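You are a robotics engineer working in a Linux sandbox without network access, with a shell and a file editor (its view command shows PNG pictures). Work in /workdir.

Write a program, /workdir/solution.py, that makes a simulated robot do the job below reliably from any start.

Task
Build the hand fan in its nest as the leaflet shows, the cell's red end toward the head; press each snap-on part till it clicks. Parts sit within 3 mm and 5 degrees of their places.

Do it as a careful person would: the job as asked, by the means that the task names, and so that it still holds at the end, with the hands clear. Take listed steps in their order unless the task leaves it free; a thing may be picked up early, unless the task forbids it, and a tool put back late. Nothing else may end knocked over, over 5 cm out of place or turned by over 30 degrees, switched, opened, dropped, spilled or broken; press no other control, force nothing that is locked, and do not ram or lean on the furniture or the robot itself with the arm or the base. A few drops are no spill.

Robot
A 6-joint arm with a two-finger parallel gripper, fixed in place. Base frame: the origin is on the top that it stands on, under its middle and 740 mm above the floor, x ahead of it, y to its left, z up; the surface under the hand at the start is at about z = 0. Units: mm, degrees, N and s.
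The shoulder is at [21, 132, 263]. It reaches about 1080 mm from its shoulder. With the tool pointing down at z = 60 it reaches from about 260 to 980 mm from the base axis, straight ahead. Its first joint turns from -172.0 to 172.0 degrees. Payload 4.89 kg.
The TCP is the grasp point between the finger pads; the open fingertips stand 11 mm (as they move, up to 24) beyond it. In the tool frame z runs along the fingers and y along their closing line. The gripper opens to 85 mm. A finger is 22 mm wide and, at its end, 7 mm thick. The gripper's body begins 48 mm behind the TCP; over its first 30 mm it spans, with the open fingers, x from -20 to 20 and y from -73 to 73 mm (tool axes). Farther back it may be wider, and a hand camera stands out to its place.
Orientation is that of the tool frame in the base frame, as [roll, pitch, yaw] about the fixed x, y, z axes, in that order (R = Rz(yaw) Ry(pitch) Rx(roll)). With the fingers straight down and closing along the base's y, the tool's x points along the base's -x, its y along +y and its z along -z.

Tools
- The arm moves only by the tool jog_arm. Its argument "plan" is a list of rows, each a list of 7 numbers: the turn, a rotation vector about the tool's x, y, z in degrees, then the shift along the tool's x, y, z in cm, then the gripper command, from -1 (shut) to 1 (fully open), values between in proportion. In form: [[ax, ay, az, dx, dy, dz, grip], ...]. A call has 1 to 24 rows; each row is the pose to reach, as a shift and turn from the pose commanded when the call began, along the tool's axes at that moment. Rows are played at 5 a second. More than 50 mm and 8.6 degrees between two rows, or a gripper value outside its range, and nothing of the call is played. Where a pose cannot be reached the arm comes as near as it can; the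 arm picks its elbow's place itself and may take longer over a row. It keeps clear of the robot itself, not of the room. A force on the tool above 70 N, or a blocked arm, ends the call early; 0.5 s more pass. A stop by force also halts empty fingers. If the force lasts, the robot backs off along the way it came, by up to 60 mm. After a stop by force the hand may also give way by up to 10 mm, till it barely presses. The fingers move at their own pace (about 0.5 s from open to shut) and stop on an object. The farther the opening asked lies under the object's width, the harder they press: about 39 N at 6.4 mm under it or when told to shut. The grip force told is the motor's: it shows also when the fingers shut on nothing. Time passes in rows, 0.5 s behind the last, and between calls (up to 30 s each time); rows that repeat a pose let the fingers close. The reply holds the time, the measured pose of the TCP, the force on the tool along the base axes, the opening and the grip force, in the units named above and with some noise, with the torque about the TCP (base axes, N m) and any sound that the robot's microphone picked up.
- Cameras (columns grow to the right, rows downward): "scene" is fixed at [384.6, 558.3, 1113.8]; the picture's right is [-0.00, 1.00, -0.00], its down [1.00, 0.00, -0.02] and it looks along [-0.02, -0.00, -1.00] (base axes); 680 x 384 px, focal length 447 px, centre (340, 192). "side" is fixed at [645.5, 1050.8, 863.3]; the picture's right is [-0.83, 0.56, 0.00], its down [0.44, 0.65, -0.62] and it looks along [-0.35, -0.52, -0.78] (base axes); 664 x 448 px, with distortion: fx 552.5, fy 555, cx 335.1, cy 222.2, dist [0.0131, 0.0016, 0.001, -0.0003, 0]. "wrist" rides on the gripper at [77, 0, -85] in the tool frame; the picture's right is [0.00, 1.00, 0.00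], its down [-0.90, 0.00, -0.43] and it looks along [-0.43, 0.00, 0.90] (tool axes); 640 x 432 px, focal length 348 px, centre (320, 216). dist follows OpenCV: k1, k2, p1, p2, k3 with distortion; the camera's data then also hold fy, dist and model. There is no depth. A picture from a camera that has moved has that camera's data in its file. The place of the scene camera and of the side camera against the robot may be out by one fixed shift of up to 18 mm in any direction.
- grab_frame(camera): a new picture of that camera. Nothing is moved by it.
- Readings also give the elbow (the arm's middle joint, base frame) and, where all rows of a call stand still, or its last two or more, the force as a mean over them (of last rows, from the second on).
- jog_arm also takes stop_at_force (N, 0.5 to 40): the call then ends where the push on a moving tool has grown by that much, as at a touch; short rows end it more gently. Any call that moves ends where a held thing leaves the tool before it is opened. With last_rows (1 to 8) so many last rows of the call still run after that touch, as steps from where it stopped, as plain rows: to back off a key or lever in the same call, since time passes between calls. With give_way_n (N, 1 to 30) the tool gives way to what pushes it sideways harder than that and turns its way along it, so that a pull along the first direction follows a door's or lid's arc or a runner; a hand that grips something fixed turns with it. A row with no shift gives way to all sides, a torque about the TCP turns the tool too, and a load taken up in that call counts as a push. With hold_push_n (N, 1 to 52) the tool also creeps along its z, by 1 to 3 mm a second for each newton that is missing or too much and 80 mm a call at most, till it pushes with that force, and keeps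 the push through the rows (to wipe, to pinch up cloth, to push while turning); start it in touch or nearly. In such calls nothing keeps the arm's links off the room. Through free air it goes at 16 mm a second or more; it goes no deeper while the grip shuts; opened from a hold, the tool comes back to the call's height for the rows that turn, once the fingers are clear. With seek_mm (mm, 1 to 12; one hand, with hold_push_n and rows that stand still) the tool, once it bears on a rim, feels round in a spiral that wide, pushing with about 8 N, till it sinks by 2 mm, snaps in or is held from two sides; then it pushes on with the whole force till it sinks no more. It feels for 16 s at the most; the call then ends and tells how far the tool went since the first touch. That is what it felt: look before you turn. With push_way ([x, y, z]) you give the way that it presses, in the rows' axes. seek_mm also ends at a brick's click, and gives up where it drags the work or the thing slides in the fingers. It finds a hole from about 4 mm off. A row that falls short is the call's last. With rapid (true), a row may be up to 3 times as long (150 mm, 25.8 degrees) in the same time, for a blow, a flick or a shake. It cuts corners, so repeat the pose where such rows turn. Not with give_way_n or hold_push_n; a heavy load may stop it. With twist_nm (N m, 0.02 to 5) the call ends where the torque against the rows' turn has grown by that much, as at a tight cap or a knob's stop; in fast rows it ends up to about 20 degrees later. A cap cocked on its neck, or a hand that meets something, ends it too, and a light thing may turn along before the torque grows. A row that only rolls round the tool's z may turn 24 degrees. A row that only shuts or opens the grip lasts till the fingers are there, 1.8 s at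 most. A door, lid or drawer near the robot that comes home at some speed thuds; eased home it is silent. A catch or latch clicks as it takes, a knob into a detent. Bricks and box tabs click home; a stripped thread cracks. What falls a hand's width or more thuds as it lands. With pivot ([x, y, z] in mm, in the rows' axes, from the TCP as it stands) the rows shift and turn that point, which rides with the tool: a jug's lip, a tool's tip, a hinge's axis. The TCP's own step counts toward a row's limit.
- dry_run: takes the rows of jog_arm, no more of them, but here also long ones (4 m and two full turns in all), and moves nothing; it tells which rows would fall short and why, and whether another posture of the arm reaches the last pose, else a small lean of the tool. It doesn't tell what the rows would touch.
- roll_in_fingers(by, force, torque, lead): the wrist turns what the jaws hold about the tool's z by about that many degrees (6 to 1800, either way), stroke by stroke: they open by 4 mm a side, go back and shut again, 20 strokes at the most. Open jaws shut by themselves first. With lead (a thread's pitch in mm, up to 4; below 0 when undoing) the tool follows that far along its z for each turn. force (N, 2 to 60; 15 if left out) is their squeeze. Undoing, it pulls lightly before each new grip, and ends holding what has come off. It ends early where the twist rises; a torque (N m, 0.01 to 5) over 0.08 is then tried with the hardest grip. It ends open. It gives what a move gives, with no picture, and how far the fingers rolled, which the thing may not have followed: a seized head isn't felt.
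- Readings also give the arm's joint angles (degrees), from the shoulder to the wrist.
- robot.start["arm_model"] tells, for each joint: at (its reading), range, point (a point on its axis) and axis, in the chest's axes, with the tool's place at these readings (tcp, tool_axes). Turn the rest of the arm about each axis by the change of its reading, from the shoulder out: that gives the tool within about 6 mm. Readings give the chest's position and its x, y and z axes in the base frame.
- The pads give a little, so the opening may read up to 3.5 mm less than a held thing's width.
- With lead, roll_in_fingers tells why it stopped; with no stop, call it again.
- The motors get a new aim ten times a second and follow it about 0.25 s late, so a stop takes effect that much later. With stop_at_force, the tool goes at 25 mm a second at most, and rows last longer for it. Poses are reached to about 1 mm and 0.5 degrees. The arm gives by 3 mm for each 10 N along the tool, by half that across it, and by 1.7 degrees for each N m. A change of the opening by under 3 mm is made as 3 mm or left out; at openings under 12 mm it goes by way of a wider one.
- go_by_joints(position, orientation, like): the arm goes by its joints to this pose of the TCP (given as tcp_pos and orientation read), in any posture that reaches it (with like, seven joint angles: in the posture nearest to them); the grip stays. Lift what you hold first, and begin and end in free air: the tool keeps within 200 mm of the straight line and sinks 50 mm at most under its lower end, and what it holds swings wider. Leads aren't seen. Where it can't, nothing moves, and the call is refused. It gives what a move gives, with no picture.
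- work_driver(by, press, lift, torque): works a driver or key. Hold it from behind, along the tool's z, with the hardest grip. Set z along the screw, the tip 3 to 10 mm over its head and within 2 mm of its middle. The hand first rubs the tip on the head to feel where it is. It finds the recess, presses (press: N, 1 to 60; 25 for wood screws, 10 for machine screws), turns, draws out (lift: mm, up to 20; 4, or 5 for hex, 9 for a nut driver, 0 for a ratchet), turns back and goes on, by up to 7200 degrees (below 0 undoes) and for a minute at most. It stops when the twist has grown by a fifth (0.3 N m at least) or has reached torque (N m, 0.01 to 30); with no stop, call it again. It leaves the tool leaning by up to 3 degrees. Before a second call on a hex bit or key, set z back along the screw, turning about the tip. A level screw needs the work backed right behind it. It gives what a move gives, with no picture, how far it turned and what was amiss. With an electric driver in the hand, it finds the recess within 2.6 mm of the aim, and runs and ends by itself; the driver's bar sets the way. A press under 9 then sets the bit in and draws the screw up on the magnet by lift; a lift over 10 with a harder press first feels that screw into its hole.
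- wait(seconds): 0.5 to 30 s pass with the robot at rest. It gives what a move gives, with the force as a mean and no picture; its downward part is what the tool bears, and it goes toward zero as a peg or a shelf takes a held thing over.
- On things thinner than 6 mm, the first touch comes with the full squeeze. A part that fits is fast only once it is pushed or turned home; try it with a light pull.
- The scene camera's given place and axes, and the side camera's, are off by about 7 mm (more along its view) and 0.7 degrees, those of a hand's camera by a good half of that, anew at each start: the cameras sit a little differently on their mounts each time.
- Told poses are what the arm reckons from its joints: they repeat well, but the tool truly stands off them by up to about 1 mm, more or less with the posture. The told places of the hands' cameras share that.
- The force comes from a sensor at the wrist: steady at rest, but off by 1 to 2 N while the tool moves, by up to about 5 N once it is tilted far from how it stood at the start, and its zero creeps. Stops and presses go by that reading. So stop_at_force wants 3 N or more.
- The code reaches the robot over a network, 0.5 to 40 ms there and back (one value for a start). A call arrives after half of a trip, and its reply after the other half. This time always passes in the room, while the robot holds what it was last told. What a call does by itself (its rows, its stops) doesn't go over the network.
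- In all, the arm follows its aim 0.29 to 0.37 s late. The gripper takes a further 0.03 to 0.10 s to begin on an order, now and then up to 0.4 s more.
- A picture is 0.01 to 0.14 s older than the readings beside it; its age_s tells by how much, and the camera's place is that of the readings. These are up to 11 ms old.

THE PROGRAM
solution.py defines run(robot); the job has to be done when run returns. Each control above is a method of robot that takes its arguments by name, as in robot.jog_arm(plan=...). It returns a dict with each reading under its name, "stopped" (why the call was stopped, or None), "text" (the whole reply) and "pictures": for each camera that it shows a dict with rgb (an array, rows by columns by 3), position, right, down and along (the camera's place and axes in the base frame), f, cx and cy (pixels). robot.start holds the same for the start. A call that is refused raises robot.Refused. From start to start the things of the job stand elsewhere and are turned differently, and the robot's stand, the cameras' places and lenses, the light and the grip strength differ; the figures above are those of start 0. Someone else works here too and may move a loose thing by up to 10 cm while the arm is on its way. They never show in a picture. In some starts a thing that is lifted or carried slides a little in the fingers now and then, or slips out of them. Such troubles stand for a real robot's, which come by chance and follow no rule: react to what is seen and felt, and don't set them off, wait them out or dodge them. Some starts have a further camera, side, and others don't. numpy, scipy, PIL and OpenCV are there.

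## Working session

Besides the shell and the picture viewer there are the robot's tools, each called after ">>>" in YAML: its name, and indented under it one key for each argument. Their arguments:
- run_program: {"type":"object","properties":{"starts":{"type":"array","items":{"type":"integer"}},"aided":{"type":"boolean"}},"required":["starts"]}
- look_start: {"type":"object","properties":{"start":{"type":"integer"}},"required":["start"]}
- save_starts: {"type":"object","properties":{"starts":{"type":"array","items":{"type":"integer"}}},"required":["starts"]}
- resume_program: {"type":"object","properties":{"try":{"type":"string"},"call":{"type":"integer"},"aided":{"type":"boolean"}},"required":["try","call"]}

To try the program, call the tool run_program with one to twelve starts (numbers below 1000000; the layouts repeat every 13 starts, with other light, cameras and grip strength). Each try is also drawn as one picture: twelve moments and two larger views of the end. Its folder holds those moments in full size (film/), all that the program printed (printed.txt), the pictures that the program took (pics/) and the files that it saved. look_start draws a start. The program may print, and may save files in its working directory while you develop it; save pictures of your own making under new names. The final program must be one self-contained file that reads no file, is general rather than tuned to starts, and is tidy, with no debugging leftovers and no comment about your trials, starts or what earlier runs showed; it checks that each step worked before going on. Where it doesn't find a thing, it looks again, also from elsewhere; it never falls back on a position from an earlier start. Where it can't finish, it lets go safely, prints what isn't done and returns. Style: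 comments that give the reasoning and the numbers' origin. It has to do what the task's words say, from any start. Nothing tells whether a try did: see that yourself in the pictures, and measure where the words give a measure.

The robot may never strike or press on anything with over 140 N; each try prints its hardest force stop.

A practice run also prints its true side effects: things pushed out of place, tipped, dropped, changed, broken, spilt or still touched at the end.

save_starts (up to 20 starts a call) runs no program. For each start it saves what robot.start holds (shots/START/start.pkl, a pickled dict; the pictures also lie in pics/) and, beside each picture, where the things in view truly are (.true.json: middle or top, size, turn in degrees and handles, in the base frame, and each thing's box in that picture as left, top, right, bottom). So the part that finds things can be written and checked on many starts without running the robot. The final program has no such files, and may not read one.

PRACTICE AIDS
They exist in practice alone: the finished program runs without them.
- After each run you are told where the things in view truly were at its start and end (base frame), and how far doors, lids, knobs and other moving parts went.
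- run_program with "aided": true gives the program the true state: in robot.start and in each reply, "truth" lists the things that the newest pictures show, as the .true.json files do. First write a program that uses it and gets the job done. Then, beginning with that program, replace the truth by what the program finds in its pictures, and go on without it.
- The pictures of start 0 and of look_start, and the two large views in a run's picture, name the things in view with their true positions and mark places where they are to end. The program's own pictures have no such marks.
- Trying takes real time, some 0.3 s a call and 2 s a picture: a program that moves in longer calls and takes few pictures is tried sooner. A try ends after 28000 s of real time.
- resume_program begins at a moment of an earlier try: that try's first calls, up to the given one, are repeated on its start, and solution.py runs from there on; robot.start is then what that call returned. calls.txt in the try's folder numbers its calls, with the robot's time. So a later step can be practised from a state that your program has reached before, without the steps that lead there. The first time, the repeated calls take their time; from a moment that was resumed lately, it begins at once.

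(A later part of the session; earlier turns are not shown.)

```bash
cd /workdir && cat src/i_hand.py src/j_build.py dev/wrap.py
```

```text
# ---------------------------------------------------------------- picking up and setting down

Grip = collections.namedtuple('Grip', 'tool width')  # the tool's pose in the part's frame, and what the pads hold
PLAY = 14  # the fingers come down 7 mm from each side of a part


def grip_at(x, tips, width, yaw, lean=0, lying=shift()):
    """Fingers at the place x of a part, their ends at the height tips, leaning toward the camera's side."""
    # The more the 22 mm wide fingers lean, the nearer to their lower corner the place has to be for them to cover it.
    corner = np.clip(lean / 3.5, -11, 11)
    tips += (11 - abs(corner)) * abs(np.sin(np.radians(lean)))
    tool = shift(x, 0, tips) @ turn(Z, yaw) @ turn(Y, lean) @ shift(-corner, 0, reach_of_tips(width)) @ DOWN
    return Grip(inv(lying) @ tool, width)


def upright_grips(name):
    """The grips with which a part can be fitted, best first: the camera sees most when it looks toward the head."""
    x, tips, width = PARTS[name][:3]
    if name == 'shell':
        return [grip_at(x + along, tips + up, width, yaw, lean)
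                for yaw in (0, 180) for lean in (0, 8, -8) for up in (0, 4) for along in (0, 15, -20)]
    return [grip_at(x, tips, width, yaw) for yaw in ((180, 0) if LOOKS[name].period == 360 else range(0, 360, 15))]


def carrying_grips(name):
    """The grips that will do for moving a part on the bench, the most upright first."""
    x, tips, width = PARTS[name][:3]
    ways, lying = [(x, tips, width, yaw) for yaw in (0, 180)], shift()
    if name == 'board':
        ways, lying = [(0, 1.2, (26, 20)[k % 2], 90 * k) for k in range(4)], LOOKS[name].lying
    elif name == 'tail':
        ways += [(-11.75, 2, 23.5, yaw) for yaw in (90, -90)]
    elif LOOKS[name].period < 360:
        ways = [(x, tips, width, yaw) for yaw in range(0, 360, 30)]
    return [grip_at(*way, lean, lying) for lean in sorted(range(-55, 56, 5), key=abs) for way in ways]


class Handler(Surveyor):
    def __init__(self, robot):
        super().__init__(robot)
        self.load = None  # the name of the part in the fingers,
        self.held = None  # its pose in the tool frame,
        self.width = None  # and its width between the pads

    def hand(self):
        load = LOOKS[self.load].shape.placed(self.held) if self.load else []
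        return np.vstack([super().hand(), *(skin(body, 10) for body in load)])

    def pace(self):
        """Parts are carried at 100 mm a second, so that one that slips out is not flung."""
        return 0.42 if self.load else 1

    def holding(self):
        """Empty fingers come to the opening asked; a part stops them 10 mm short of it, less what the pads give."""
        return self.arm.gap > self.arm.opening + 3

    def roomy(self, grips, T, reliefs):
        """Those of the grips for which the robot has room at a part's pose T; those with most room come first."""
        ranks = []
        for grip in grips:
            G, hand = T @ grip.tool, hand_points(round(grip.width + PLAY))
            ease = self.arm.linkage.margin(G)
            room = sum(self.room.fits(G, hand, relief, 40) for relief in reliefs) if ease > 1 else 0
            ranks.append(room and room + (ease > 12))
        return [grips[k] for k in np.argsort(np.negative(ranks), kind='stable') if ranks[k]]

    def reliefs(self, name):
        """Reliefs with an ample and with a tight margin, without the part and the holder that offers it."""
        without = [name, 'holder'] if name == 'cell' or self.stands(name) else [name]
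        return [self.room.relief(margin, without) for margin in (8, 2)]

    def take(self, name, grips):
        """Picks a part up with the first of the grips that the robot can get to; False if there is none."""
        arm, period, T = self.arm, LOOKS[name].period, self.room[name]
        for tool, width in self.roomy(grips, T, self.reliefs(name))[:40]:
            arm.opening = width + PLAY
            if self.reach(shift(z=40) @ T @ tool, [T @ tool]):
                break
        else:
            return False
        G, T = T @ tool, self.sight(name, self.look(), 9, 36 if period < 360 else 12)
        if period < 360:
            tool = inv(T) @ pose(at(T) - at(G @ inv(tool))) @ G  # a round part may have any turn in the hand
        arm.move(shift(z=32) @ T @ tool)
        arm.feel((T @ tool)[2, 3], 4)
        if arm.pose[2, 3] > (T @ tool)[2, 3] + 2:
            self.lose(name)
            raise Trouble(f'the fingers met something over the {name}')
        # The part may have been moved while the hand came down.
        T = self.sight(name, self.look(), 4, 3)
        miss = six_of(inv(T @ tool) @ arm.pose)
        if norm(miss[:2]) > 3:
            raise Trouble(f'the {name} is not in the middle of the fingers')
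        arm.grip(width - 10)
        self.lose(name)
        if not self.holding() or not -(8 if name == 'shell' else 3.5) < arm.gap - width < 1.2:
            raise Trouble(f'the fingers did not get hold of the {name}')
        # The pads centre the part between them, but leave it as it was along them.
        self.load, self.held, self.width = name, shift(-miss[0], 0, -miss[2]) @ inv(tool), width
        arm.rise(15)
        return True

    def in_hand(self, view):
        """Measures how the load sits in the fingers."""
        shape = LOOKS[self.load].shape
        # One picture hardly tells the distance of a small part, so that is taken from where the part was gripped.
        freedom = {SHELL: (3, 1, 2, 1, 3, 2), BOARD: (1.5, 0.5, 0.15, 0.3, 2, 1)}.get(shape, (1.5, 0.5, 0.15, 0.3, 0.5, 1))
        # The thin shell gives in the grip, and all of it gets narrower.
        squash = np.diag([1, self.arm.gap / self.width if shape is SHELL else 1, 1, 1])
        T, support = refine([view], shape, view.hand @ self.held @ squash, freedom, (5, 3, 2, 1.5), view.hand @ shift(z=20))
        if not self.holding() or support < 0.35:
            raise Trouble(f'the {self.load} has slipped in the fingers')
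        self.held = inv(view.hand) @ T @ inv(squash)
        view.hide(shape, T)

    def let_go(self):
        """Opens just enough to free the load, and leaves upward."""
        self.arm.ease()
        self.load = None
        self.arm.grip(self.width + 7)
        self.arm.rise(35)

    def put_aside(self, suits=lambda T: True):
        """Sets the load down on a free place of the bench, in a pose that suits."""
        name, look, arm = self.load, LOOKS[self.load], self.arm
        hand, relief = hand_points(round(self.width + 7)), self.room.relief(25)
        outline = np.vstack([skin(body, 20) for body in look.shape.bodies])
        now = arm.goal @ self.held @ inv(look.lying)
        for place in self.room.free_places(at(now))[::2]:
            # Turned along with the arm at first, for then the hand leans the same way to the base as now.
            swing = bearing(place - arm.linkage.origin) - bearing(at(now) - arm.linkage.origin)
            for yaw in sorted(range(-150, 181, 30), key=abs):
                T = flat(place, bearing(now[:3, 0]) + swing + yaw) @ look.lying
                W = T @ inv(self.held)
                column, row = cells(apply(T, outline)).T
                if (not relief[row, column].any() and arm.linkage.margin(W) > 8 and self.room.fits(W, hand, relief, 40)
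                        and suits(T) and self.reach(shift(z=28) @ W, [W])):
                    arm.feel(W[2, 3] - 6, 2)
                    if arm.pose[2, 3] < W[2, 3] + 8:
                        self.let_go()
                        self.room.things[name] = look.shape, T
                        return
                    arm.rise(20)
                    break
        raise Trouble(f'there is no room to set the {name} down')

    def take_suited(self, name, grips):
        """Picks a part up with one of the grips, having first moved it if it lies too near, too far or hemmed in."""
        if not grips:
            raise Trouble(f'there is no room to fit the {name}')
        if self.take(name, grips):
            return
        reliefs = self.reliefs(name)[:1]
        if not self.stands(name) and self.take(name, carrying_grips(name)):
            self.put_aside(lambda T: self.roomy(grips, T, reliefs))
            if self.take(name, grips):
                return
        raise Trouble(f'the hand cannot get at the {name}')


# ---------------------------------------------------------------- building the fan

HARDEST = 55  # N; snap fits take up to 45 N, and the robot stops itself at 70 N
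CATCH = 14  # N; enough to slide a part down a chamfer, and harmless on a rim


class Builder(Handler):
    def placings(self, base, seats, held, width):
        """Those of a part's seats in the base at which the robot has room when it holds the part so."""
        # The grips were chosen to clear the fixtures and what is in them, by less than a relief could tell.
        hand, relief = hand_points(round(width + 7)), self.room.relief(2, [base, 'nest', 'board', 'cell'])
        tools = [self.room[base] @ seat @ inv(held) for seat in seats]
        return [seat for seat, W in zip(seats, tools)
                if self.arm.linkage.margin(W) > 3 and self.room.fits(W, hand, relief, 40)]

    def seats(self, name, held):
        """A part's poses in its base; a round part is turned so that the camera is over the handle if it can be."""
        if LOOKS[name].period == 360:
            return [PARTS[name].seat]
        return [PARTS[name].seat @ turn(Z, yaw - bearing(held[0, :3])) for yaw in (180, 160, 200, 135, 225, 90, 270, 0)]

    def refit(self, base, view):
        """Measures the nest, the holder or the fan, which has some play in the nest."""
        if base == 'holder':
            return self.sight(base, view, 5, 3)
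        shape, T = self.room.things[base]
        freedom = (1.5, 1.5, 0.7, 0.5, 0.5, 1) if base == 'fan' else (1.5, 1.5, 0.5, 0, 0, 0.5)
        T, support = refine([view], shape, T, freedom, (5, 3, 2, 1.5))
        if support < 0.4:
            raise Trouble(f'the {base} is not where it should be')
        self.room.things[base] = shape, T
        return T

    def aim(self, base, seats, height):
        """Brings the load this high over a seat. Gives the tool pose that would seat it, from one picture of both."""
        seats = self.placings(base, seats, self.held, self.width)
        seat = seats[self.go(*(shift(z=height) @ self.room[base] @ seat @ inv(self.held) for seat in seats))]
        view = self.look()
        self.in_hand(view)
        return self.refit(base, view) @ seat @ inv(self.held)

    def left(self, W):
        """How far the tool still is over W."""
        return self.arm.pose[2, 3] - W[2, 3]

    def press(self, W, limit, slack=2.5, past=2.5):
        """Goes down to W and past it in steps of 1.5 mm, or 5 N, till a click. The limit holds within the slack of W."""
        arm = self.arm
        for _ in range(60):
            if arm.clicked or self.left(W) < -past or arm.push > (limit if self.left(W) < slack else CATCH):
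                break
            # The hand gives way to side forces, so that a chamfer can lead the part; while free, it keeps over W.
            x, y, _ = 0.7 * (arm.force / (2 * STIFFNESS) + (at(W) - at(arm.pose)) * (arm.push < 3))
            arm.call([shift(x, y, -1.5) @ arm.goal])
        arm.ease()

    def probe(self, W, limit):
        """Presses toward W; where the part catches, it is lifted and tried a little to each side. True once it is in."""
        arm = self.arm
        for x, y, _ in [(0, 0, 0)] + [r * heading(a) for r in (0.6, 1.2) for a in (0, 180, 90, 270, 45, 225, 135, 315)]:
            aside = pose(self.room['fan'][:3, :3] @ (x, y, 0)) @ W
            if x or y:
                arm.settle(shift(z=self.left(W) + 2.5) @ aside)
            self.press(aside, limit)
            if arm.clicked or self.left(W) < 2.5:
                return True
        return False

    def stand_board(self):
        """The board lies flat but goes in upright, so it is taken at a slant and stood in the holder's slot."""
        self.locate('holder')
        H = self.room['holder']
        yaws = bearing(at(H) - self.arm.linkage.origin) + np.array([180, 135, 225, 90, 270, 0])
        H, support = identify([self.view_from(at(H), yaws, 200)], LOOKS['holder'], H)
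        if support < 0.4:
            self.lose('holder')
            raise Trouble('the holder is no longer where it was seen')
        self.room.things['holder'] = HOLDER, H
        # The fingers' corners go near the top edge, so that they stay over the slot's posts.
        grips = [grip_at(8, 1, 26, 0, lean, LOOKS['board'].lying) for lean in (40, 35)]
        self.take_suited('board', [grip for grip in grips if self.placings('holder', SLOTS, inv(grip.tool), 26)])
        self.slot_board()

    def slot_board(self):
        W = self.aim('holder', SLOTS, 16)
        self.arm.settle(shift(z=10.5) @ W)
        self.arm.feel(W[2, 3] - 3)
        if self.left(W) > 2.5:
            raise Trouble('the board missed the slot of the holder')
        self.let_go()
        self.room.things['board'] = BOARD, W @ self.held

    def pick(self, name):
        base = 'nest' if name == 'shell' else 'fan'
        self.locate(name)
        if name == 'board' and not self.stands(name):
            self.stand_board()
        self.take_suited(name, [grip for grip in upright_grips(name)
                                if self.placings(base, self.seats(name, inv(grip.tool)), inv(grip.tool), grip.width)])

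    def insert(self, name):
        """Lowers the load onto its seat and, if the fingers can follow it there, presses it home."""
        arm, part = self.arm, PARTS[name]
        stroke = part.mouth - part.seat[2, 3]
        W = self.aim('nest' if name == 'shell' else 'fan', self.seats(name, self.held), stroke + 8)
        if name == 'tail':
            # It has to pass the handle's end, 1.5 mm off, before it comes in over the tab.
            outboard = pose(-1.5 * self.room['fan'][:3, 0]) @ W
            arm.settle(shift(z=stroke + 2) @ outboard)
            self.press(outboard, CATCH, past=-15.5)
            arm.call([pose(at(W) - at(outboard)) @ arm.goal])
        else:
            arm.settle(shift(z=stroke + 2) @ W)
        if name in ('shell', 'cell'):
            # The shell only lies in the nest. The fingers meet the shell's walls with the cell 6 mm over its seat.
            self.press(W, 4, 8.5)
            seated = self.left(W) < (2.5 if name == 'shell' else 8.5)
        else:
            seated = self.probe(W, 40 if name == 'board' else HARDEST)  # the board only slides down its guides
        if not seated:
            raise Trouble(f'the {name} does not go in')
        self.let_go()

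    def push_home(self, name):
        """Presses a part that lies on its seat home with the fingertips; on the motor they straddle the shaft."""
        arm, part = self.arm, PARTS[name]
        arm.opening = 8 if name == 'motor' else 0
        tools = [self.room['fan'] @ part.seat @ grip_at(part.x, part.top, arm.opening, yaw).tool for yaw in (180, 0)]
        W = tools[self.go(*(shift(z=15) @ W for W in tools))]
        arm.feel(W[2, 3] - 3)
        self.press(W, HARDEST, 6)
        arm.rise(35)

    def on_seat(self, name):
        """Looks whether the part lies on its seat, to within half of what the task allows."""
        look, seat = STANDING_BOARD if name == 'board' else LOOKS[name], PARTS[name].seat
        base = 'nest' if name == 'shell' else 'fan'
        yaws = bearing(self.room[base][:3, 0]) + np.array([180, 160, 200, 0])
        view = self.view_from(apply(self.room[base] @ seat, (-40 if name == 'shell' else 0, 0, 0)), yaws, 195)
        seat = self.refit(base, view) @ seat
        guesses = [seat @ turn(Z, yaw) for yaw in (range(0, 72, 4) if name == 'rotor' else [0])]
        freedom = (3, 3, 2, 2, 2, 3) if name == 'shell' else (2, 2, 0.2, 0, 0, 3)
        T, support = refine([view], look.shape, search(view, look.shape, guesses, 2, 0.5)[0], freedom, (4, 3, 2, 1.5))
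        if name == 'shell':
            self.room.things['fan'] = SHELL, T
        distance, angle = apart(T, seat)
        return support > 0.5 and distance < 2 and (angle < 3.5 or look.period < 360)

    def recover(self):
        """Gets the hand free after a step has failed."""
        arm = self.arm
        arm.ease()
        if self.load and not self.holding():
            self.lost[self.load], self.load = at(arm.pose) * (1, 1, 0), None
        if not self.load:
            arm.grip(max(arm.opening, arm.gap + 4))
        arm.rise(30)

    def unload(self):
        """Puts the load where it can be taken afresh."""
        if self.load == 'board' and self.held[2, 2] < -0.9:
            self.slot_board()
        elif self.load:
            self.put_aside()

    def install(self, name):
        arm, part = self.arm, PARTS[name]
        arm.clicked = False
        for _ in range(8):
            try:
                self.unload()
                self.pick(name)
                self.insert(name)
                if part.top and not arm.clicked:
                    self.push_home(name)
                if not (arm.clicked if part.top else self.on_seat(name)):
                    raise Trouble(f'the {name} is not home')
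                break
            except Trouble as trouble:
                print(f'{name}: {trouble}')
                with contextlib.suppress(Trouble):
                    self.recover()
        else:
            raise Trouble(f'the {name} could not be fitted')
        self.loose.remove(name)
        if name != 'shell':
            shape, T = self.room.things['fan']
            self.room.things['fan'] = shape.plus(BOARD_TOP if name == 'board' else LOOKS[name].shape, part.seat), T

    def leave(self):
        """Ends with the hand empty and clear; a load that is left over is lowered till it bears."""
        with contextlib.suppress(Trouble):
            self.unload()
        with contextlib.suppress(Trouble):
            if self.load:
                self.arm.feel(0, 3)
                self.let_go()
            self.arm.rise(60)


def run(robot):
    builder, to_do = Builder(robot), list(PARTS)
    try:
        builder.survey()
        while to_do:
            builder.install(to_do[0])
            to_do.pop(0)
        print('The fan is built.')
    except Trouble as trouble:
        print(f'Stopped: {trouble}. Not fitted: {", ".join(to_do)}.')
    builder.leave()

# ================= dev wrapper
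import pickle,time as _time,traceback,sys
np.set_printoptions(suppress=True,precision=2,linewidth=200)
import builtins
_LOG=open('log.txt','w')
def log(*a): builtins.print(*a,file=_LOG,flush=True)
def print(*a): builtins.print(*a); log('>>>',*a)
_D=dict(n=0,job=None,calls=0,truth={},W=None)
def _desc(T): return '%s yaw %.1f tilt %s'%(at(T),bearing(T[:3,0]),six_of(inv(flat(at(T),bearing(T[:3,0])))@T)[3:5])
def _flush(v):
    im=cv2.resize(v.rgb.astype(np.uint8),None,fx=2,fy=2,interpolation=cv2.INTER_CUBIC)
    for s,P in list(v.items.values())[-14:]:
        _,u,n=v.outline(s,P)
        if len(u):
            for p,d in zip(u,v.nearest_edges(u,n,1.5)):
                cv2.circle(im,tuple(np.round(((p+.5)*2-.5)*8).astype(int)),8,(255,0,255) if abs(d)<1 else (255,200,0),-1,cv2.LINE_AA,3)
    cv2.imwrite(v.name+'.jpg',im[:,:,::-1],[1,85])
def _tr(r):
    t=r.get('truth') or []
    return {x['name'].split()[-1].replace('loop','tail'):x for x in (t['things'] if isinstance(t,dict) else t)}
class _Robot:
    def __init__(s,r): s.r=r; s.start=r.start; s.Refused=r.Refused
    def __getattr__(s,k):
        def f(**kw):
            _D['calls']+=1; r=getattr(s.r,k)(**kw)
            if k=='grab_frame': _D['last']=r
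            if k=='dry_run' and 'fall short' in r['text']: log('   dry',r['text'][:150].replace('\n',' '))
            if k=='jog_arm' and (r['stopped'] and 'as was asked' not in r['stopped'] or r.get('heard') not in (None,'snap')): log('   #%d'%_D['calls'],'STOP',r['stopped'],'HEARD',r.get('heard'),'F',r['wrist_force'],'gap',r['finger_gap'],'tcp',r['tcp_pos'])
            return r
        return f
_look0=Surveyor.look
def _look(self):
    v=_look0(self); r=dict(_D['last']); r['finger_gap']=self.arm.gap; r['mount']=self.mount; r['tcp']=self.arm.pose; _D['n']+=1
    f=sys._getframe(1)
    while f.f_code.co_name in('view_from','<listcomp>'): f=f.f_back
    v.name='%03d_%s_%s'%(_D['n'],f.f_code.co_name,_D.get('part','')); v.items={}; r['things']={k:T for k,(s,T) in self.room.things.items()}
    r['load'],r['held'],r['call']=getattr(self,'load',None),getattr(self,'held',None),_D['calls']
    pickle.dump(r,open(v.name+'.pkl','wb')); t=_tr(r); _D['truth'].update(t)
    if r['load'] in t:
        x=t[r['load']]; log('   truth in hand',apply(inv(v.hand),x['centre']),'yaw %.0f'%((x['yaw']-bearing(v.hand[:3,0]))%360),'tilt',x.get('tilt'))
    return v
Surveyor.look=_look
_refine=refine
def _name(shape):
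    return next((k for k,v in globals().items() if v is shape and k.isupper()),'FAN')
def _note(who,views,shape,T,R,s,extra=''):
    log('   fit',who,_name(shape),[getattr(v,'name','')[:3] for v in views],_desc(R),'moved',six_of(inv(T)@R),'sup %.2f'%s,extra)
    for v in views:
        if hasattr(v,'items'): v.items[_name(shape)]=(shape,R); _flush(v)
def refine(views,shape,T,*a,**k):
    R,s=_refine(views,shape,T,*a,**k); who=sys._getframe(1).f_code.co_name
    if who not in ('<listcomp>','<genexpr>','measure') and not (who=='calibrate' and len(views)==1): _note(who,views,shape,T,R,s)
    return R,s
_measure=measure
def measure(views,look,T,*a):
    R,s=_measure(views,look,T,*a); who=sys._getframe(1).f_code.co_name
    if who=='sight': _note(who,views,look.shape,T,R,s,'tint %.2f'%views[0].tint(coloured(look,R),look.colour))
    return R,s
def _trace(cls,name,before=None,after=None):
    f=getattr(cls,name)
    def g(self,*a,**k):
        if before: before(self,*a)
        r=f(self,*a,**k)
        if after: after(self,r,*a)
        return r
    setattr(cls,name,g)
def _inst(self,n):
    _D['part']=n; log('==',n,'call',_D['calls'],'t',self.arm.reading['time'])
    pickle.dump(dict(mount=self.mount,things={k:T for k,(s,T) in self.room.things.items()},loose=self.loose,call=_D['calls']),open(f'state_{n}.pk','wb'))
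_trace(Builder,'install',_inst)
_trace(Builder,'__init__',None,lambda s,r,*a:_D.update(job=s))
_trace(Builder,'aim',None,lambda s,W,*a:_D.update(W=W))
_trace(Builder,'push_home',lambda s,n:(log('  push_home'),_D.update(W=s.room['fan']@PARTS[n].seat@grip_at(PARTS[n].x,PARTS[n].top,0,180).tool)))
def _press0(s,W,*a): _D['steps']=[]; _D['PW']=W
def _call1(s,r,*a):
    if _D.get('steps') is not None:
        j=_D['job']; R=j.room['fan' if 'fan' in j.room.things else 'nest'][:3,:3]; d=(at(s.pose)-at(_D['W']))@R; F=s.force@R
        _D['steps'].append((F[2],'%.1f(%.1f,%.1f)'%(d[2],d[0],d[1])+('F%.0f,%.0f,%.0f'%(F[2],F[0],F[1]) if F[2]>2.5 else '')))
def _ease0(s):
    S=_D.get('steps')
    if S:
        k=next((i for i,x in enumerate(S) if x[0]>2.5),len(S)); S=[x[1] for x in S[max(0,k-1):]]
        log('  press',' '.join(S if len(S)<9 else S[:5]+['..']+S[-3:]),'CLICK'*s.clicked,'gap',s.gap)
    _D['steps']=None
def _letgo0(s):
    n=s.load
    if s.arm.clicked:
        s.arm.ease(); v=s.look(); sh=LOOKS[n].shape
        T,a=_refine([v],sh,v.hand@s.held,(1.5,.5,.15,.3,.5,1),(5,3,2,1.5),v.hand@shift(z=20)); v.hide(sh,T)
        S,b=_refine([v],*s.room.things['fan'],(1.5,1.5,.7,.5,.5,1),(5,3,2,1.5)); v.items.update(a=(sh,T),b=(s.room.things['fan'][0],S)); _flush(v)
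        log('  BIAS',n,apply(inv(S@PARTS[n].seat),at(T)),'fan moved',six_of(inv(s.room['fan'])@S)[:3],'%.2f %.2f'%(a,b))
_trace(Builder,'press',_press0); _trace(Arm,'call',None,_call1); _trace(Handler,'let_go',_letgo0)
_trace(Arm,'ease',_ease0)
_trace(Handler,'take',None,lambda s,r,n,g:log('  take',n,r,r and 'lean %.0f'%np.degrees(np.arccos(min(1,-s.arm.goal[2,2]))),'gap',s.arm.gap,'call',_D['calls']))
_trace(Handler,'put_aside',None,lambda s,r,*a:log('  put aside',at(s.arm.goal)))
_trace(Surveyor,'find',None,lambda s,r,n,v:(not r or len(v)<5) and log('  find',n,r,r and _desc(s.room[n])))
_run=run
def run(robot):
    t=_time.process_time()
    try: _run(_Robot(robot))
    except Exception: log(traceback.format_exc()); print('CRASH',traceback.format_exc()[-200:])
    j=_D['job']; log('mount',six_of(j.mount),'time',j.arm.reading['time'],'cpu %.0f'%(_time.process_time()-t),'pictures',_D['n'],'calls',_D['calls'])
    pickle.dump(dict(mount=j.mount,things={k:T for k,(s,T) in j.room.things.items()}),open('final.pkl','wb'))
```

```bash
cd /workdir && for s in 14 15 16 17 18 19; do echo "######## $s"; grep -E "==|press|BIAS|>>>|STOP" runs/031_start$s/log.txt | sed -E 's/ +/ /g' | cut -c1-210; done | head -170
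```

```text
######## 14
== shell call 48 t 82.1
 press 1.8(0.3,0.3) 1.4(0.4,0.3)F3,0,0 1.3(0.7,0.1)F8,0,2 gap 31.6
== motor call 81 t 141.7
 press 3.5(0.2,-0.3) 3.2(0.3,-0.1)F4,-0,-0 3.2(0.4,-0.3)F7,-1,3 3.1(0.4,-0.2)F9,-0,1 3.1(0.4,-0.2)F14,-1,3 3.0(0.4,-0.2)F16,-1,3 gap 23.5
 press 3.3(0.4,-0.3) 3.3(0.3,-0.2)F6,-1,1 3.3(0.3,-0.1)F8,-0,-0 3.2(0.4,-0.3)F13,-1,2 3.2(0.3,-0.2)F15,-1,2 gap 23.5
 press 7.2(-0.4,-0.4) 6.3(-0.2,0.3)F3,2,-0 3.6(-0.1,0.4) 3.4(-0.3,0.2)F3,3,1 3.3(-0.1,-0.1)F8,0,2 3.2(0.0,-0.2)F11,0,3 3.2(-0.1,-0.2)F13,2,2 3.1(0.1,-0.2)F18,-0,3 gap 23.5
 press 3.8(-0.1,0.7) 3.3(-0.2,0.6)F3,-0,0 3.3(-0.1,0.3)F6,-0,1 3.1(0.2,-0.2)F10,-0,2 3.1(0.2,-0.0)F13,-0,1 3.0(0.2,-0.2)F17,-1,3 gap 23.5
 press 3.6(-0.4,-0.4)F3,1,1 3.5(0.0,-0.4)F3,0,1 3.4(0.1,-0.3)F8,-1,3 3.3(0.2,-0.4)F11,-1,4 3.3(0.2,-0.2)F13,-1,2 3.2(0.2,-0.2)F17,-1,3 gap 23.5
 press 3.4(0.0,0.1) 3.3(0.0,-0.1)F4,0,1 3.3(0.6,0.4)F8,-0,2 3.3(0.6,0.3)F11,-1,0 3.2(0.6,0.1)F16,-1,2 gap 23.5
 press 6.2(-0.1,-0.4)F8,-0,3 3.3(-0.1,-0.6)F3,-1,0 3.2(-0.2,-0.4)F7,1,2 3.1(0.0,-0.4)F12,-1,3 3.1(0.1,-0.3)F14,-1,1 3.0(0.1,-0.3)F18,-2,3 gap 23.5
 press 3.4(-0.1,0.2) 3.3(-0.1,0.5)F5,0,-1 3.3(0.0,0.2)F8,-0,1 3.2(0.1,-0.0)F12,-0,1 3.2(0.2,-0.1)F14,-1,2 gap 23.5
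 press 3.7(0.2,-0.7) 3.4(0.3,-0.6)F6,-0,0 3.2(0.3,-0.4)F9,-1,2 3.4(0.4,-0.6)F12,-1,3 3.4(0.4,-0.4)F13,-1,1 3.2(0.4,-0.2)F18,-1,3 gap 23.5
 press 3.4(1.0,0.2) 3.2(0.8,0.1)F6,-4,1 3.0(0.9,-0.0)F10,-2,3 3.0(1.0,-0.1)F13,-2,4 3.0(0.9,-0.0)F17,-2,3 gap 23.5
 press 7.0(-0.9,-0.3)F3,0,1 6.2(0.0,-0.1)F7,2,3 6.2(-0.1,-0.0)F8,2,3 3.2(0.0,0.2)F4,1,-0 3.2(-0.1,-0.1)F8,2,2 3.1(0.1,-0.2)F12,0,1 3.1(0.2,-0.3)F15,-0,2 gap 23.5
 press 6.6(0.2,1.0) 6.3(0.3,0.6)F3,0,-1 4.0(0.0,0.9) 3.3(0.4,0.8) 3.2(0.2,1.0)F6,0,-2 3.1(0.4,0.6)F11,-1,2 3.1(0.1,0.4)F13,1,1 3.2(0.2,0.2)F18,-0,2 gap 23.5
 press 6.8(-0.1,-1.1)F5,-0,2 6.5(-0.1,-0.6)F10,-0,4 6.1(0.0,-0.2)F13,-1,5 2.0(0.1,0.3)F6,-0,0 CLICK gap 23.5
 BIAS motor [ 0.3 -0.03 1.85] fan moved [-0.42 0.27 0.23] 0.44 0.86
== rotor call 245 t 288.8
 press 2.7(0.0,0.0) 2.1(0.0,-0.3)F4,-1,1 2.1(0.0,-0.4)F8,-1,2 2.0(0.1,-0.5)F11,-1,3 2.0(0.0,-0.4)F15,-1,2 .. 1.8(0.0,-0.4)F31,-2,4 1.7(-0.1,-0.3)F33,-2,3 0.7(-0.6,0.2)F36,0,4 CLICK gap 21.5
 BIAS rotor [-0.46 0.04 0.74] fan moved [0.03 0.16 0.06] 0.81 0.81
== board call 300 t 364.9
 press 0.5(0.2,-0.0) 0.5(0.2,0.5)F3,0,-0 0.5(0.1,0.4)F7,2,2 0.5(-0.0,0.3)F11,2,4 0.5(0.2,-0.0)F15,-1,5 .. 0.3(0.1,0.2)F36,-1,2 -0.0(0.1,0.1)F38,1,3 -0.4(0.3,-0.2)F41,-2,4 gap 26.1
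== cell call 376 t 454.8
 press 8.2(0.2,0.0) 6.6(-0.2,-0.3)F4,-0,0 6.1(-0.2,0.0)F5,1,-1 gap 18.0
 press 4.1(0.2,0.0) 4.0(0.3,-0.0)F4,0,0 1.3(0.5,0.2)F3,0,0 0.6(0.0,-0.1)F4,2,0 -1.2(0.4,0.1) CLICK gap 0.0
== cover call 409 t 488.1
 press 2.3(-0.2,-0.2) 1.6(-0.0,-0.4)F3,1,0 1.5(0.1,-0.4)F7,1,-0 1.4(0.1,-0.4)F9,1,0 1.4(0.2,-0.5)F12,1,1 1.3(0.2,-0.7)F17,0,3 0.3(0.4,-0.3)F17,-0,3 CLICK gap 36.0
 BIAS cover [0.63 3.01 0.48] fan moved [-0.13 0.54 -0.37] 0.83 0.56
== knob call 441 t 519.2
 press 4.0(0.2,-0.4) 2.5(0.3,-0.3)F3,0,-0 2.5(0.4,-0.4)F5,0,0 2.4(0.4,-0.4)F8,0,1 2.3(0.5,-0.5)F13,-0,3 2.2(0.5,-0.5)F15,0,2 1.3(0.4,-0.4)F18,0,3 CLICK gap 15.7
 BIAS knob [ 0.3 -0.26 1.5 ] fan moved [-0.02 0.31 -0.33] 0.69 0.76
== tail call 474 t 561.8
 press 14.7(-2.8,-0.0) gap 34.5
 press 12.5(-0.6,0.2) 12.2(-0.4,-0.9)F3,-0,0 10.2(-0.7,0.2) 8.2(0.1,0.5) 7.0(0.2,-0.7) .. 1.8(-0.1,-0.5)F18,-1,2 1.8(-0.1,-0.6)F20,-1,3 0.7(-0.3,-0.4)F23,-2,4 CLICK gap 34.5
 BIAS tail [0.79 0.14 0.24] fan moved [-1.28 -0.04 1.88] 0.54 0.95
== guard call 519 t 604.3
 press 2.4(-0.6,0.3) 2.1(-0.0,0.1)F5,-0,0 2.1(0.5,-0.3)F7,1,1 2.1(0.5,-0.6)F10,0,2 2.0(0.5,-0.6)F14,0,1 .. 1.8(0.5,-0.6)F28,-0,3 1.7(0.5,-0.6)F30,-1,3 0.9(0.2,-0.5)F33,-2,5 CLICK gap 23.5
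 BIAS guard [0.09 0.06 1.08] fan moved [-0.05 0.01 0.04] 0.84 0.74
== cap call 555 t 650.0
 press 8.8(0.5,0.6) 8.0(-0.1,-0.6)F3,0,1 5.6(-0.1,-0.1) 4.1(-0.0,-0.1) 2.1(0.2,-0.1) .. 1.8(0.1,-0.3)F13,-1,3 1.7(0.2,-0.2)F15,-1,2 0.6(0.2,0.1)F18,-1,2 CLICK gap 31.9
 BIAS cap [0.44 0.01 0.65] fan moved [-0.07 0.25 0.28] 0.68 0.85
>>> The fan is built.
######## 15
== shell call 42 t 75.8
 press 0.7(0.1,-0.0) 0.6(-0.0,-0.0)F5,1,1 gap 31.7
== motor call 74 t 136.7
 press 0.6(0.2,-0.1) 0.5(0.2,-0.2)F5,0,0 0.4(0.2,-0.2)F9,1,1 0.4(0.1,-0.1)F10,2,0 0.2(0.1,-0.2)F16,2,3 -0.5(0.4,0.1)F16,4,2 CLICK gap 23.8
 BIAS motor [ 0.63 0.18 -0.49] fan moved [-0.18 0.36 0.23] 0.60 0.79
== rotor call 108 t 190.0
 press 2.5(-0.1,-0.5) 1.6(-0.2,0.0)F4,0,1 1.5(-0.2,0.1)F6,1,2 1.4(-0.2,0.1)F12,1,3 1.4(-0.2,0.1)F15,1,4 .. 1.2(-0.2,0.2)F29,2,4 1.2(-0.1,0.3)F32,0,3 0.4(-0.3,0.3)F34,1,2 CLICK gap 21.4
 BIAS rotor [-0. 0.02 0.21] fan moved [-0.18 0.07 0.41] 0.85 0.79
== board call 162 t 265.8
>>> board: the board lies the other way round
 press 0.6(-0.0,-0.1) 0.6(-0.0,-0.1)F5,0,0 0.6(-0.1,0.0)F8,2,-1 0.6(-0.1,-0.2)F13,1,1 0.6(-0.1,-0.3)F16,1,3 .. 0.5(-0.2,-0.2)F33,3,4 0.5(-0.1,-0.2)F38,1,4 0.4(-0.1,-0.2)F41,1,5 gap 26.1
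== cell call 237 t 360.1
 press 6.9(0.1,-0.2) 6.4(0.3,-0.3)F4,-2,-0 gap 18.2
 press 4.4(-0.3,0.6) 4.1(-0.1,-0.1)F6,-1,1 2.4(-0.4,-0.2)F4,-1,-0 0.4(-0.2,-0.2)F3,-1,0 -0.0(-0.2,-0.2)F6,-0,1 CLICK gap 0.0
== cover call 271 t 395.3
 press 1.5(0.1,-0.4) 1.4(-0.1,-0.1)F5,1,-1 1.3(-0.1,-0.3)F10,1,2 1.3(-0.1,-0.3)F13,3,1 1.3(0.1,-0.4)F15,1,0 1.3(0.2,-0.6)F21,0,4 1.2(0.2,-0.5)F23,2,2 0.3(0.5,-0.4)F26,2,2 CLICK gap 36.0
 BIAS cover [0.81 0.5 0.23] fan moved [-0.2 0.19 0.09] 0.79 0.77
== knob call 307 t 437.9
 press 7.4(0.2,0.3) 6.1(-0.2,-0.3)F3,1,1 6.1(-0.1,-0.4)F6,2,2 5.6(0.3,-0.1)F10,1,3 5.6(0.3,-0.1)F13,3,1 1.6(0.5,-0.0)F5,-0,1 CLICK gap 15.5
 BIAS knob [0.55 0.06 1.42] fan moved [-0.16 -0.03 -0.1 ] 0.77 0.75
== tail call 331 t 461.3
 press 15.2(-1.9,-0.4) gap 34.3
 press 13.5(-0.4,0.0) 13.5(-0.5,-0.1)F8,1,2 13.5(-0.4,-0.1)F10,-1,1 13.4(-0.5,-0.2)F15,-0,3 gap 34.3
 press 14.3(0.8,0.3) 14.2(0.7,0.2)F6,-0,1 14.2(0.7,0.2)F9,0,1 14.2(0.6,0.1)F14,1,2 14.1(0.5,-0.1)F16,1,3 gap 34.3
 press 13.9(-0.3,0.2) 13.6(-1.1,-0.4)F4,0,0 13.5(-1.2,-0.5)F6,1,1 13.5(-1.3,-0.6)F11,2,2 13.5(-1.3,-0.7)F13,-0,2 13.4(-1.3,-0.8)F18,-0,3 gap 34.3
 press 13.4(-0.1,0.1) 13.2(-0.1,0.1)F3,-0,0 13.1(-0.1,0.4)F8,-1,-2 13.1(-0.2,0.3)F11,1,2 13.0(-0.1,0.2)F16,-1,2 gap 34.3
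 press 2.0(0.2,-0.1) 1.4(0.2,-0.3)F3,-0,0 1.4(0.2,-0.5)F6,0,1 1.2(0.1,-1.0)F11,1,1 1.2(-0.1,-1.0)F13,2,-0 .. 1.0(-0.2,-1.2)F20,2,1 0.9(-0.3,-1.2)F23,1,1 0.2(-0.1,-0.9)F26,0,1 CLICK gap 34.3
 BIAS tail [ 0.18 -0.3 0.66] fan moved [0.38 0.14 0.06] 0.61 0.89
== guard call 429 t 566.9
 press 1.9(-0.5,-0.1) 1.2(0.2,0.5)F3,-0,1 1.0(0.2,0.2)F6,-2,4 0.7(0.1,0.7)F10,0,5 0.6(0.4,0.8)F14,1,4 .. 0.5(0.3,0.9)F20,1,2 0.4(0.3,0.9)F23,0,2 -0.6(-0.2,1.2)F24,1,3 CLICK gap 24.1
 BIAS guard [-0.13 0.42 0.24] fan moved [-0.18 0.94 -0.73] 0.82 0.75
== cap call 460 t 598.4
 press 2.4(0.3,-0.9) 1.8(0.2,0.2)F4,2,1 1.7(0.3,0.1)F8,1,2 1.5(0.2,0.2)F12,2,1 0.6(0.3,0.1)F13,2,4 CLICK gap 31.7
 BIAS cap [0.48 0.2 0.6 ] fan moved [ 0.04 -0.14 0.08] 0.56 0.78
>>> The fan is built.
######## 16
== shell call 42 t 77.4
 press 1.1(-0.0,0.9) 0.8(-0.0,-0.0)F3,0,0 0.7(-0.0,-0.1)F10,0,2 gap 31.2
== motor call 74 t 135.0
 press 1.0(-0.1,0.2) 0.9(-0.1,0.1)F6,-0,0 0.8(-0.0,-0.2)F8,-0,1 1.0(0.1,-0.4)F11,-1,2 0.9(0.1,-0.5)F15,2,3 .. 0.8(0.3,-0.5)F22,-0,3 0.8(0.3,-0.5)F25,-1,3 -0.6(0.4,-0.0)F27,-1,4 CLICK gap 23.6
 BIAS motor [ 0.6 0.04 -0.31] fan moved [-0.29 0.12 -0.24] 0.73 0.89
== rotor call 109 t 179.3
 press 1.6(0.1,-0.3) 1.5(0.1,-0.3)F5,-1,2 1.5(0.1,-0.4)F10,-2,4 1.4(0.3,-0.2)F11,-2,2 1.4(0.2,-0.2)F16,-1,2 .. 1.3(0.2,-0.2)F23,-2,4 1.2(0.2,-0.2)F26,-2,5 0.2(-0.1,0.3)F25,-0,2 CLICK gap 21.7
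 BIAS rotor [-0.13 0.03 0.18] fan moved [ 0.14 -0.08 0.15] 0.88 0.86
== board call 163 t 258.7
>>> board: the board missed the slot of the holder
 press 1.8(0.2,0.0) 0.7(0.1,-0.1)F3,0,0 0.7(0.2,-0.1)F5,-0,1 0.7(0.2,-0.2)F8,-0,1 0.7(-0.0,-0.2)F13,1,3 .. 0.3(0.1,-0.2)F37,-3,5 0.2(-0.0,-0.2)F39,-1,3 0.2(-0.0,-0.1)F44,-2,4 gap 26.0
== cell call 256 t 376.0
 press 7.6(0.4,-0.0) 6.7(-0.1,-0.1)F4,0,1 gap 18.1
 press 4.7(-0.5,0.2)F3,-0,0 4.3(-0.4,-0.6)F6,-1,1 2.4(-0.4,0.1)F4,-0,0 0.7(-0.4,0.7)F3,-0,0 -0.9(-0.1,-0.8)F3,-2,1 CLICK gap 0.0
== cover call 288 t 410.9
 press 1.8(0.2,-0.3) 1.8(0.0,-0.4)F5,1,-0 1.7(0.3,-0.7)F10,-1,1 1.6(0.2,-0.6)F12,-0,-0 1.6(0.1,-0.7)F14,1,2 1.4(0.2,-0.6)F19,-1,2 0.8(0.6,-0.3)F20,0,3 CLICK gap 35.9
 BIAS cover [0.71 0.58 0.14] fan moved [-0.12 -0.18 0.29] 0.83 0.82
== knob call 322 t 455.1
 #333 STOP stopped in row 19: the held thing left the tool; the commanded pose is now the measured one HEARD None F [1.1, 0.0, -0.2] gap 5.5 tcp [386.3, -636.7, 59.2]
>>> knob: stopped in row 19: the held thing left the tool; the commanded pose is now the measured one
>>> knob: the knob is no longer where it was seen
>>> knob: the knob is no longer where it was seen
>>> knob: the fingers did not get hold of the knob
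>>> knob: the knob is no longer where it was seen
>>> knob: the knob is no longer where it was seen
>>> knob: the knob is no longer where it was seen
>>> knob: the knob is no longer where it was seen
>>> Stopped: the knob could not be fitted. Not fitted: knob, tail, guard, cap.
######## 17
== shell call 40 t 77.9
>>> shell: the shell has slipped in the fingers
 press 1.0(0.3,-0.5) 0.6(0.1,0.0)F5,0,-1 gap 32.0
== motor call 89 t 159.3
 press 5.3(0.2,0.5) 4.3(-0.0,0.1)F3,1,-1 2.0(0.3,0.1) 1.2(0.1,0.1) 1.1(0.1,0.0)F6,3,2 .. 0.9(0.1,-0.2)F20,3,3 0.8(0.2,-0.2)F22,1,3 -0.1(0.5,-0.2)F23,1,3 CLICK gap 23.7
 BIAS motor [ 0.44 -0.28 -0.32] fan moved [-0.01 -0.18 0.35] 0.56 0.79
== rotor call 121 t 190.8
 #131 STOP stopped in row 21: the held thing left the tool; the commanded pose is now the measured one HEARD None F [0.1, -0.1, 0.2] gap 11.7 tcp [170.8, 542.6, 102.0]
>>> rotor: stopped in row 21: the held thing left the tool; the commanded pose is now the measured one
>>> rotor: the rotor is not to be seen
>>> rotor: the rotor is not to be seen
>>> rotor: the rotor is not to be seen
>>> rotor: the rotor is not to be seen
>>> rotor: the rotor is not to be seen
>>> rotor: the rotor is not to be seen
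>>> rotor: the rotor is not to be seen
>>> Stopped: the rotor could not be fitted. Not fitted: rotor, board, cell, cover, knob, tail, guard, cap.
######## 18
== shell call 37 t 75.2
 press 4.1(-0.0,-0.1) 3.5(-0.1,-0.3)F3,-1,0 2.0(-0.3,-0.4)F4,-1,1 0.6(-0.5,-0.4)F5,0,1 gap 31.9
== motor call 68 t 132.1
 press 1.3(0.3,-0.0) 0.6(0.5,-0.0)F3,-0,2 0.5(0.1,0.1)F5,2,1 0.3(0.2,-0.0)F10,1,4 0.2(0.1,0.1)F12,2,1 -0.8(0.3,-0.0)F14,1,3 CLICK gap 24.0
 BIAS motor [ 0.75 -0.01 -0.82] fan moved [0.01 0.49 0.54] 0.55 0.77
== rotor call 96 t 160.0
 press 1.7(-0.0,-0.1) 1.6(-0.1,-0.3)F5,0,1 1.6(-0.1,-0.3)F8,0,2 1.5(-0.1,-0.2)F12,-0,1 1.5(-0.1,-0.2)F15,-0,2 .. 1.3(-0.3,-0.1)F29,2,2 1.3(-0.3,-0.1)F32,2,3 0.3(-0.1,-0.1)F34,2,2 CLICK gap 22.0
 BIAS rotor [-0.01 -0.06 0.15] fan moved [ 0.16 -0.26 0.19] 0.82 0.78
== board call 138 t 217.0
 press 1.2(-0.2,-0.2) 1.1(0.1,-0.3)F6,0,2 1.0(-0.0,-0.2)F8,1,1 1.0(-0.0,-0.2)F13,2,3 1.0(0.1,-0.2)F15,1,1 .. -0.1(-0.0,-0.2)F34,0,2 -0.3(-0.1,-0.2)F38,0,3 -0.3(-0.1,-0.2)F41,1,4 gap 26.0
== cell call 217 t 311.3
 press 7.1(-0.5,-0.3) 6.4(-0.4,-0.3)F4,1,0 gap 18.0
 press 4.3(-0.1,-0.4) 4.1(-0.1,0.1)F5,-1,-1 1.8(-0.3,0.3)F4,-0,-0 0.9(-0.4,0.4)F5,-0,0 -1.2(-0.4,0.0)F4,0,0 CLICK gap 0.0
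== cover call 249 t 345.0
 press 2.0(-0.2,0.4) 2.0(-0.2,0.2)F5,1,1 1.9(-0.4,-0.1)F10,2,2 2.0(-0.2,0.0)F12,1,1 1.9(-0.2,-0.2)F17,2,2 .. 1.8(-0.1,-0.2)F21,1,2 1.7(-0.1,-0.2)F26,2,3 0.6(0.2,-0.3)F26,3,4 CLICK gap 36.1
 BIAS cover [ 0.99 -0.72 0.27] fan moved [-0.69 0.85 0.46] 0.75 0.77
== knob call 299 t 410.8
 press 6.4(-0.1,-0.2) 5.9(0.4,0.1)F3,-0,-1 2.8(0.4,0.1) 2.7(0.4,0.0) 2.6(0.3,-0.1)F7,4,0 2.6(0.3,-0.2)F10,2,2 2.5(0.3,-0.3)F15,2,4 gap 16.1
 press 3.4(0.8,0.3) 2.5(0.5,0.1)F5,0,1 2.4(0.5,-0.1)F9,1,1 2.3(0.4,-0.3)F11,1,2 2.3(0.5,-0.3)F13,0,1 2.2(0.5,-0.3)F18,1,3 2.2(0.5,-0.4)F21,1,3 1.3(0.6,-0.1)F23,0,3 CLICK gap 16.1
 BIAS knob [ 0.66 -0.01 1.36] fan moved [-0.09 -0.14 -0.09] 0.77 0.63
== tail call 341 t 448.4
 #366 STOP stopped in row 19: the held thing left the tool; the commanded pose is now the measured one HEARD None F [-0.1, -0.3, -1.4] gap 24.4 tcp [297.2, 490.9, 59.4]
>>> tail: stopped in row 19: the held thing left the tool; the commanded pose is now the measured one
 press 14.7(-1.8,0.3) gap 34.3
 press 1.9(-0.3,-0.2) 1.7(-0.1,-0.5)F6,-1,0 1.6(-0.1,-0.4)F7,-2,-1 1.5(-0.3,-1.0)F12,0,2 1.5(-0.6,-1.0)F15,-1,1 0.6(-0.5,-0.9)F17,-0,4 CLICK gap 34.3
 BIAS tail [ 0.17 -0.12 0.33] fan moved [-0.46 0.3 1.6 ] 0.59 0.86
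== guard call 415 t 534.9
 press 6.4(0.1,-0.2) 3.8(-0.9,0.6)F3,-1,2 3.7(-0.8,0.4)F6,-3,4 3.5(-0.8,0.4)F9,-3,4 3.4(-1.1,0.6)F11,-1,4 3.3(-1.3,0.8)F15,-1,5 gap 24.0
 press 6.5(0.5,-0.1) 5.9(0.5,-0.4)F3,-0,1 5.3(0.9,-0.1)F3,-0,-0 3.5(-0.3,1.3)F4,-3,2 3.2(-0.7,1.2)F8,-1,2 3.1(-0.8,1.1)F11,-2,5 3.0(-0.8,1.3)F15,-1,4 gap 24.0
 press 4.1(-1.2,0.1)F3,-1,2 3.3(-1.2,0.6)F5,-1,2 3.1(-1.2,0.8)F8,-0,4 3.0(-1.2,0.8)F11,-1,4 2.9(-1.2,0.8)F14,-0,5 2.9(-1.3,1.1)F18,1,3 gap 24.0
 press 4.1(-0.3,1.1)F4,-3,3 3.6(-0.7,1.2)F5,-2,1 3.1(-0.9,1.3)F7,-1,2 3.0(-1.1,1.3)F11,-0,3 2.9(-1.2,1.4)F12,-1,2 2.8(-1.2,1.3)F17,-1,3 gap 24.0
 press 4.4(-0.7,-0.2)F4,-2,4 4.2(-0.7,-0.1)F6,-3,5 3.7(-1.0,0.3)F9,-1,4 3.6(-1.0,0.3)F11,-3,6 3.0(-1.0,1.1)F15,-2,4 gap 24.0
 press 4.5(-0.1,0.7) 4.3(-0.1,0.7)F6,-2,4 3.8(-0.4,0.8)F9,-2,4 3.6(-0.7,0.9)F11,-0,4 2.9(-0.8,1.2)F15,-1,3 gap 24.0
 press 3.8(-0.6,0.4)F3,-1,2 3.6(-0.8,0.0)F7,-1,5 3.5(-0.9,0.4)F9,-2,4 2.9(-1.1,0.6)F11,-1,5 2.8(-1.2,0.7)F13,1,4 2.8(-1.2,0.8)F18,1,3 gap 24.0
 press 4.3(-0.7,0.2) 3.4(-0.8,0.7)F4,-1,2 3.2(-0.9,0.9)F8,0,3 3.1(-0.8,1.2)F10,-1,2 3.0(-0.9,1.0)F13,1,4 2.9(-0.9,1.1)F18,0,3 gap 24.0
 press 5.6(0.5,-0.2) 5.3(0.4,-0.5)F4,-0,-1 4.8(0.3,-0.8)F8,-0,1 4.8(0.3,-1.0)F11,0,2 4.8(0.2,-1.0)F14,0,4 gap 24.0
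 press 5.2(1.1,-0.2) 4.8(1.0,-0.4)F5,-0,0 4.7(1.1,-0.2)F7,-1,1 4.7(1.0,-0.6)F10,0,1 4.4(1.0,-0.7)F15,-1,2 gap 24.0
 press 3.7(-1.1,0.3) 3.5(-1.2,0.4)F5,0,3 3.3(-1.2,0.5)F8,0,4 3.2(-1.2,0.5)F11,1,5 2.9(-1.5,1.4)F13,2,2 2.8(-1.3,1.3)F18,-0,4 gap 24.0
 press 3.5(-0.1,1.6) 3.1(-0.5,1.5)F4,-1,1 3.0(-0.7,1.4)F8,0,1 3.0(-0.7,1.1)F12,-2,4 2.9(-0.8,1.3)F16,-0,2 gap 24.0
 press 6.1(-0.3,-0.7) 5.1(-0.4,-1.0)F4,-1,4 4.4(-0.5,-0.6)F4,-2,4 4.0(-0.7,-0.3)F7,-3,4 3.5(-1.3,0.2)F10,-1,3 3.4(-1.2,0.2)F13,-2,5 2.8(-1.2,0.9)F14,0,5 gap 24.0
 press 4.1(1.0,1.6) 3.2(-0.1,1.1)F4,-3,3 3.0(-0.2,1.1)F9,-4,4 2.8(-0.5,1.2)F11,-2,3 2.7(-0.5,1.3)F13,-2,2 2.9(-0.7,1.4)F18,-1,2 gap 24.0
 press 3.6(-1.1,0.0)F3,-0,2 3.6(-1.0,-0.4)F5,-1,4 3.4(-0.9,-0.1)F9,-2,5 3.0(-1.1,0.7)F10,-0,4 2.8(-1.1,0.8)F14,1,4 2.8(-1.1,0.9)F16,1,5 gap 24.0
 press 3.9(-1.1,1.2) 3.3(-0.9,0.5)F5,-1,4 3.2(-1.0,0.7)F8,-1,3 3.1(-1.2,0.8)F10,-0,3 3.0(-1.2,0.7)F13,-0,4 2.9(-1.1,0.9)F17,-1,3 gap 24.0
```

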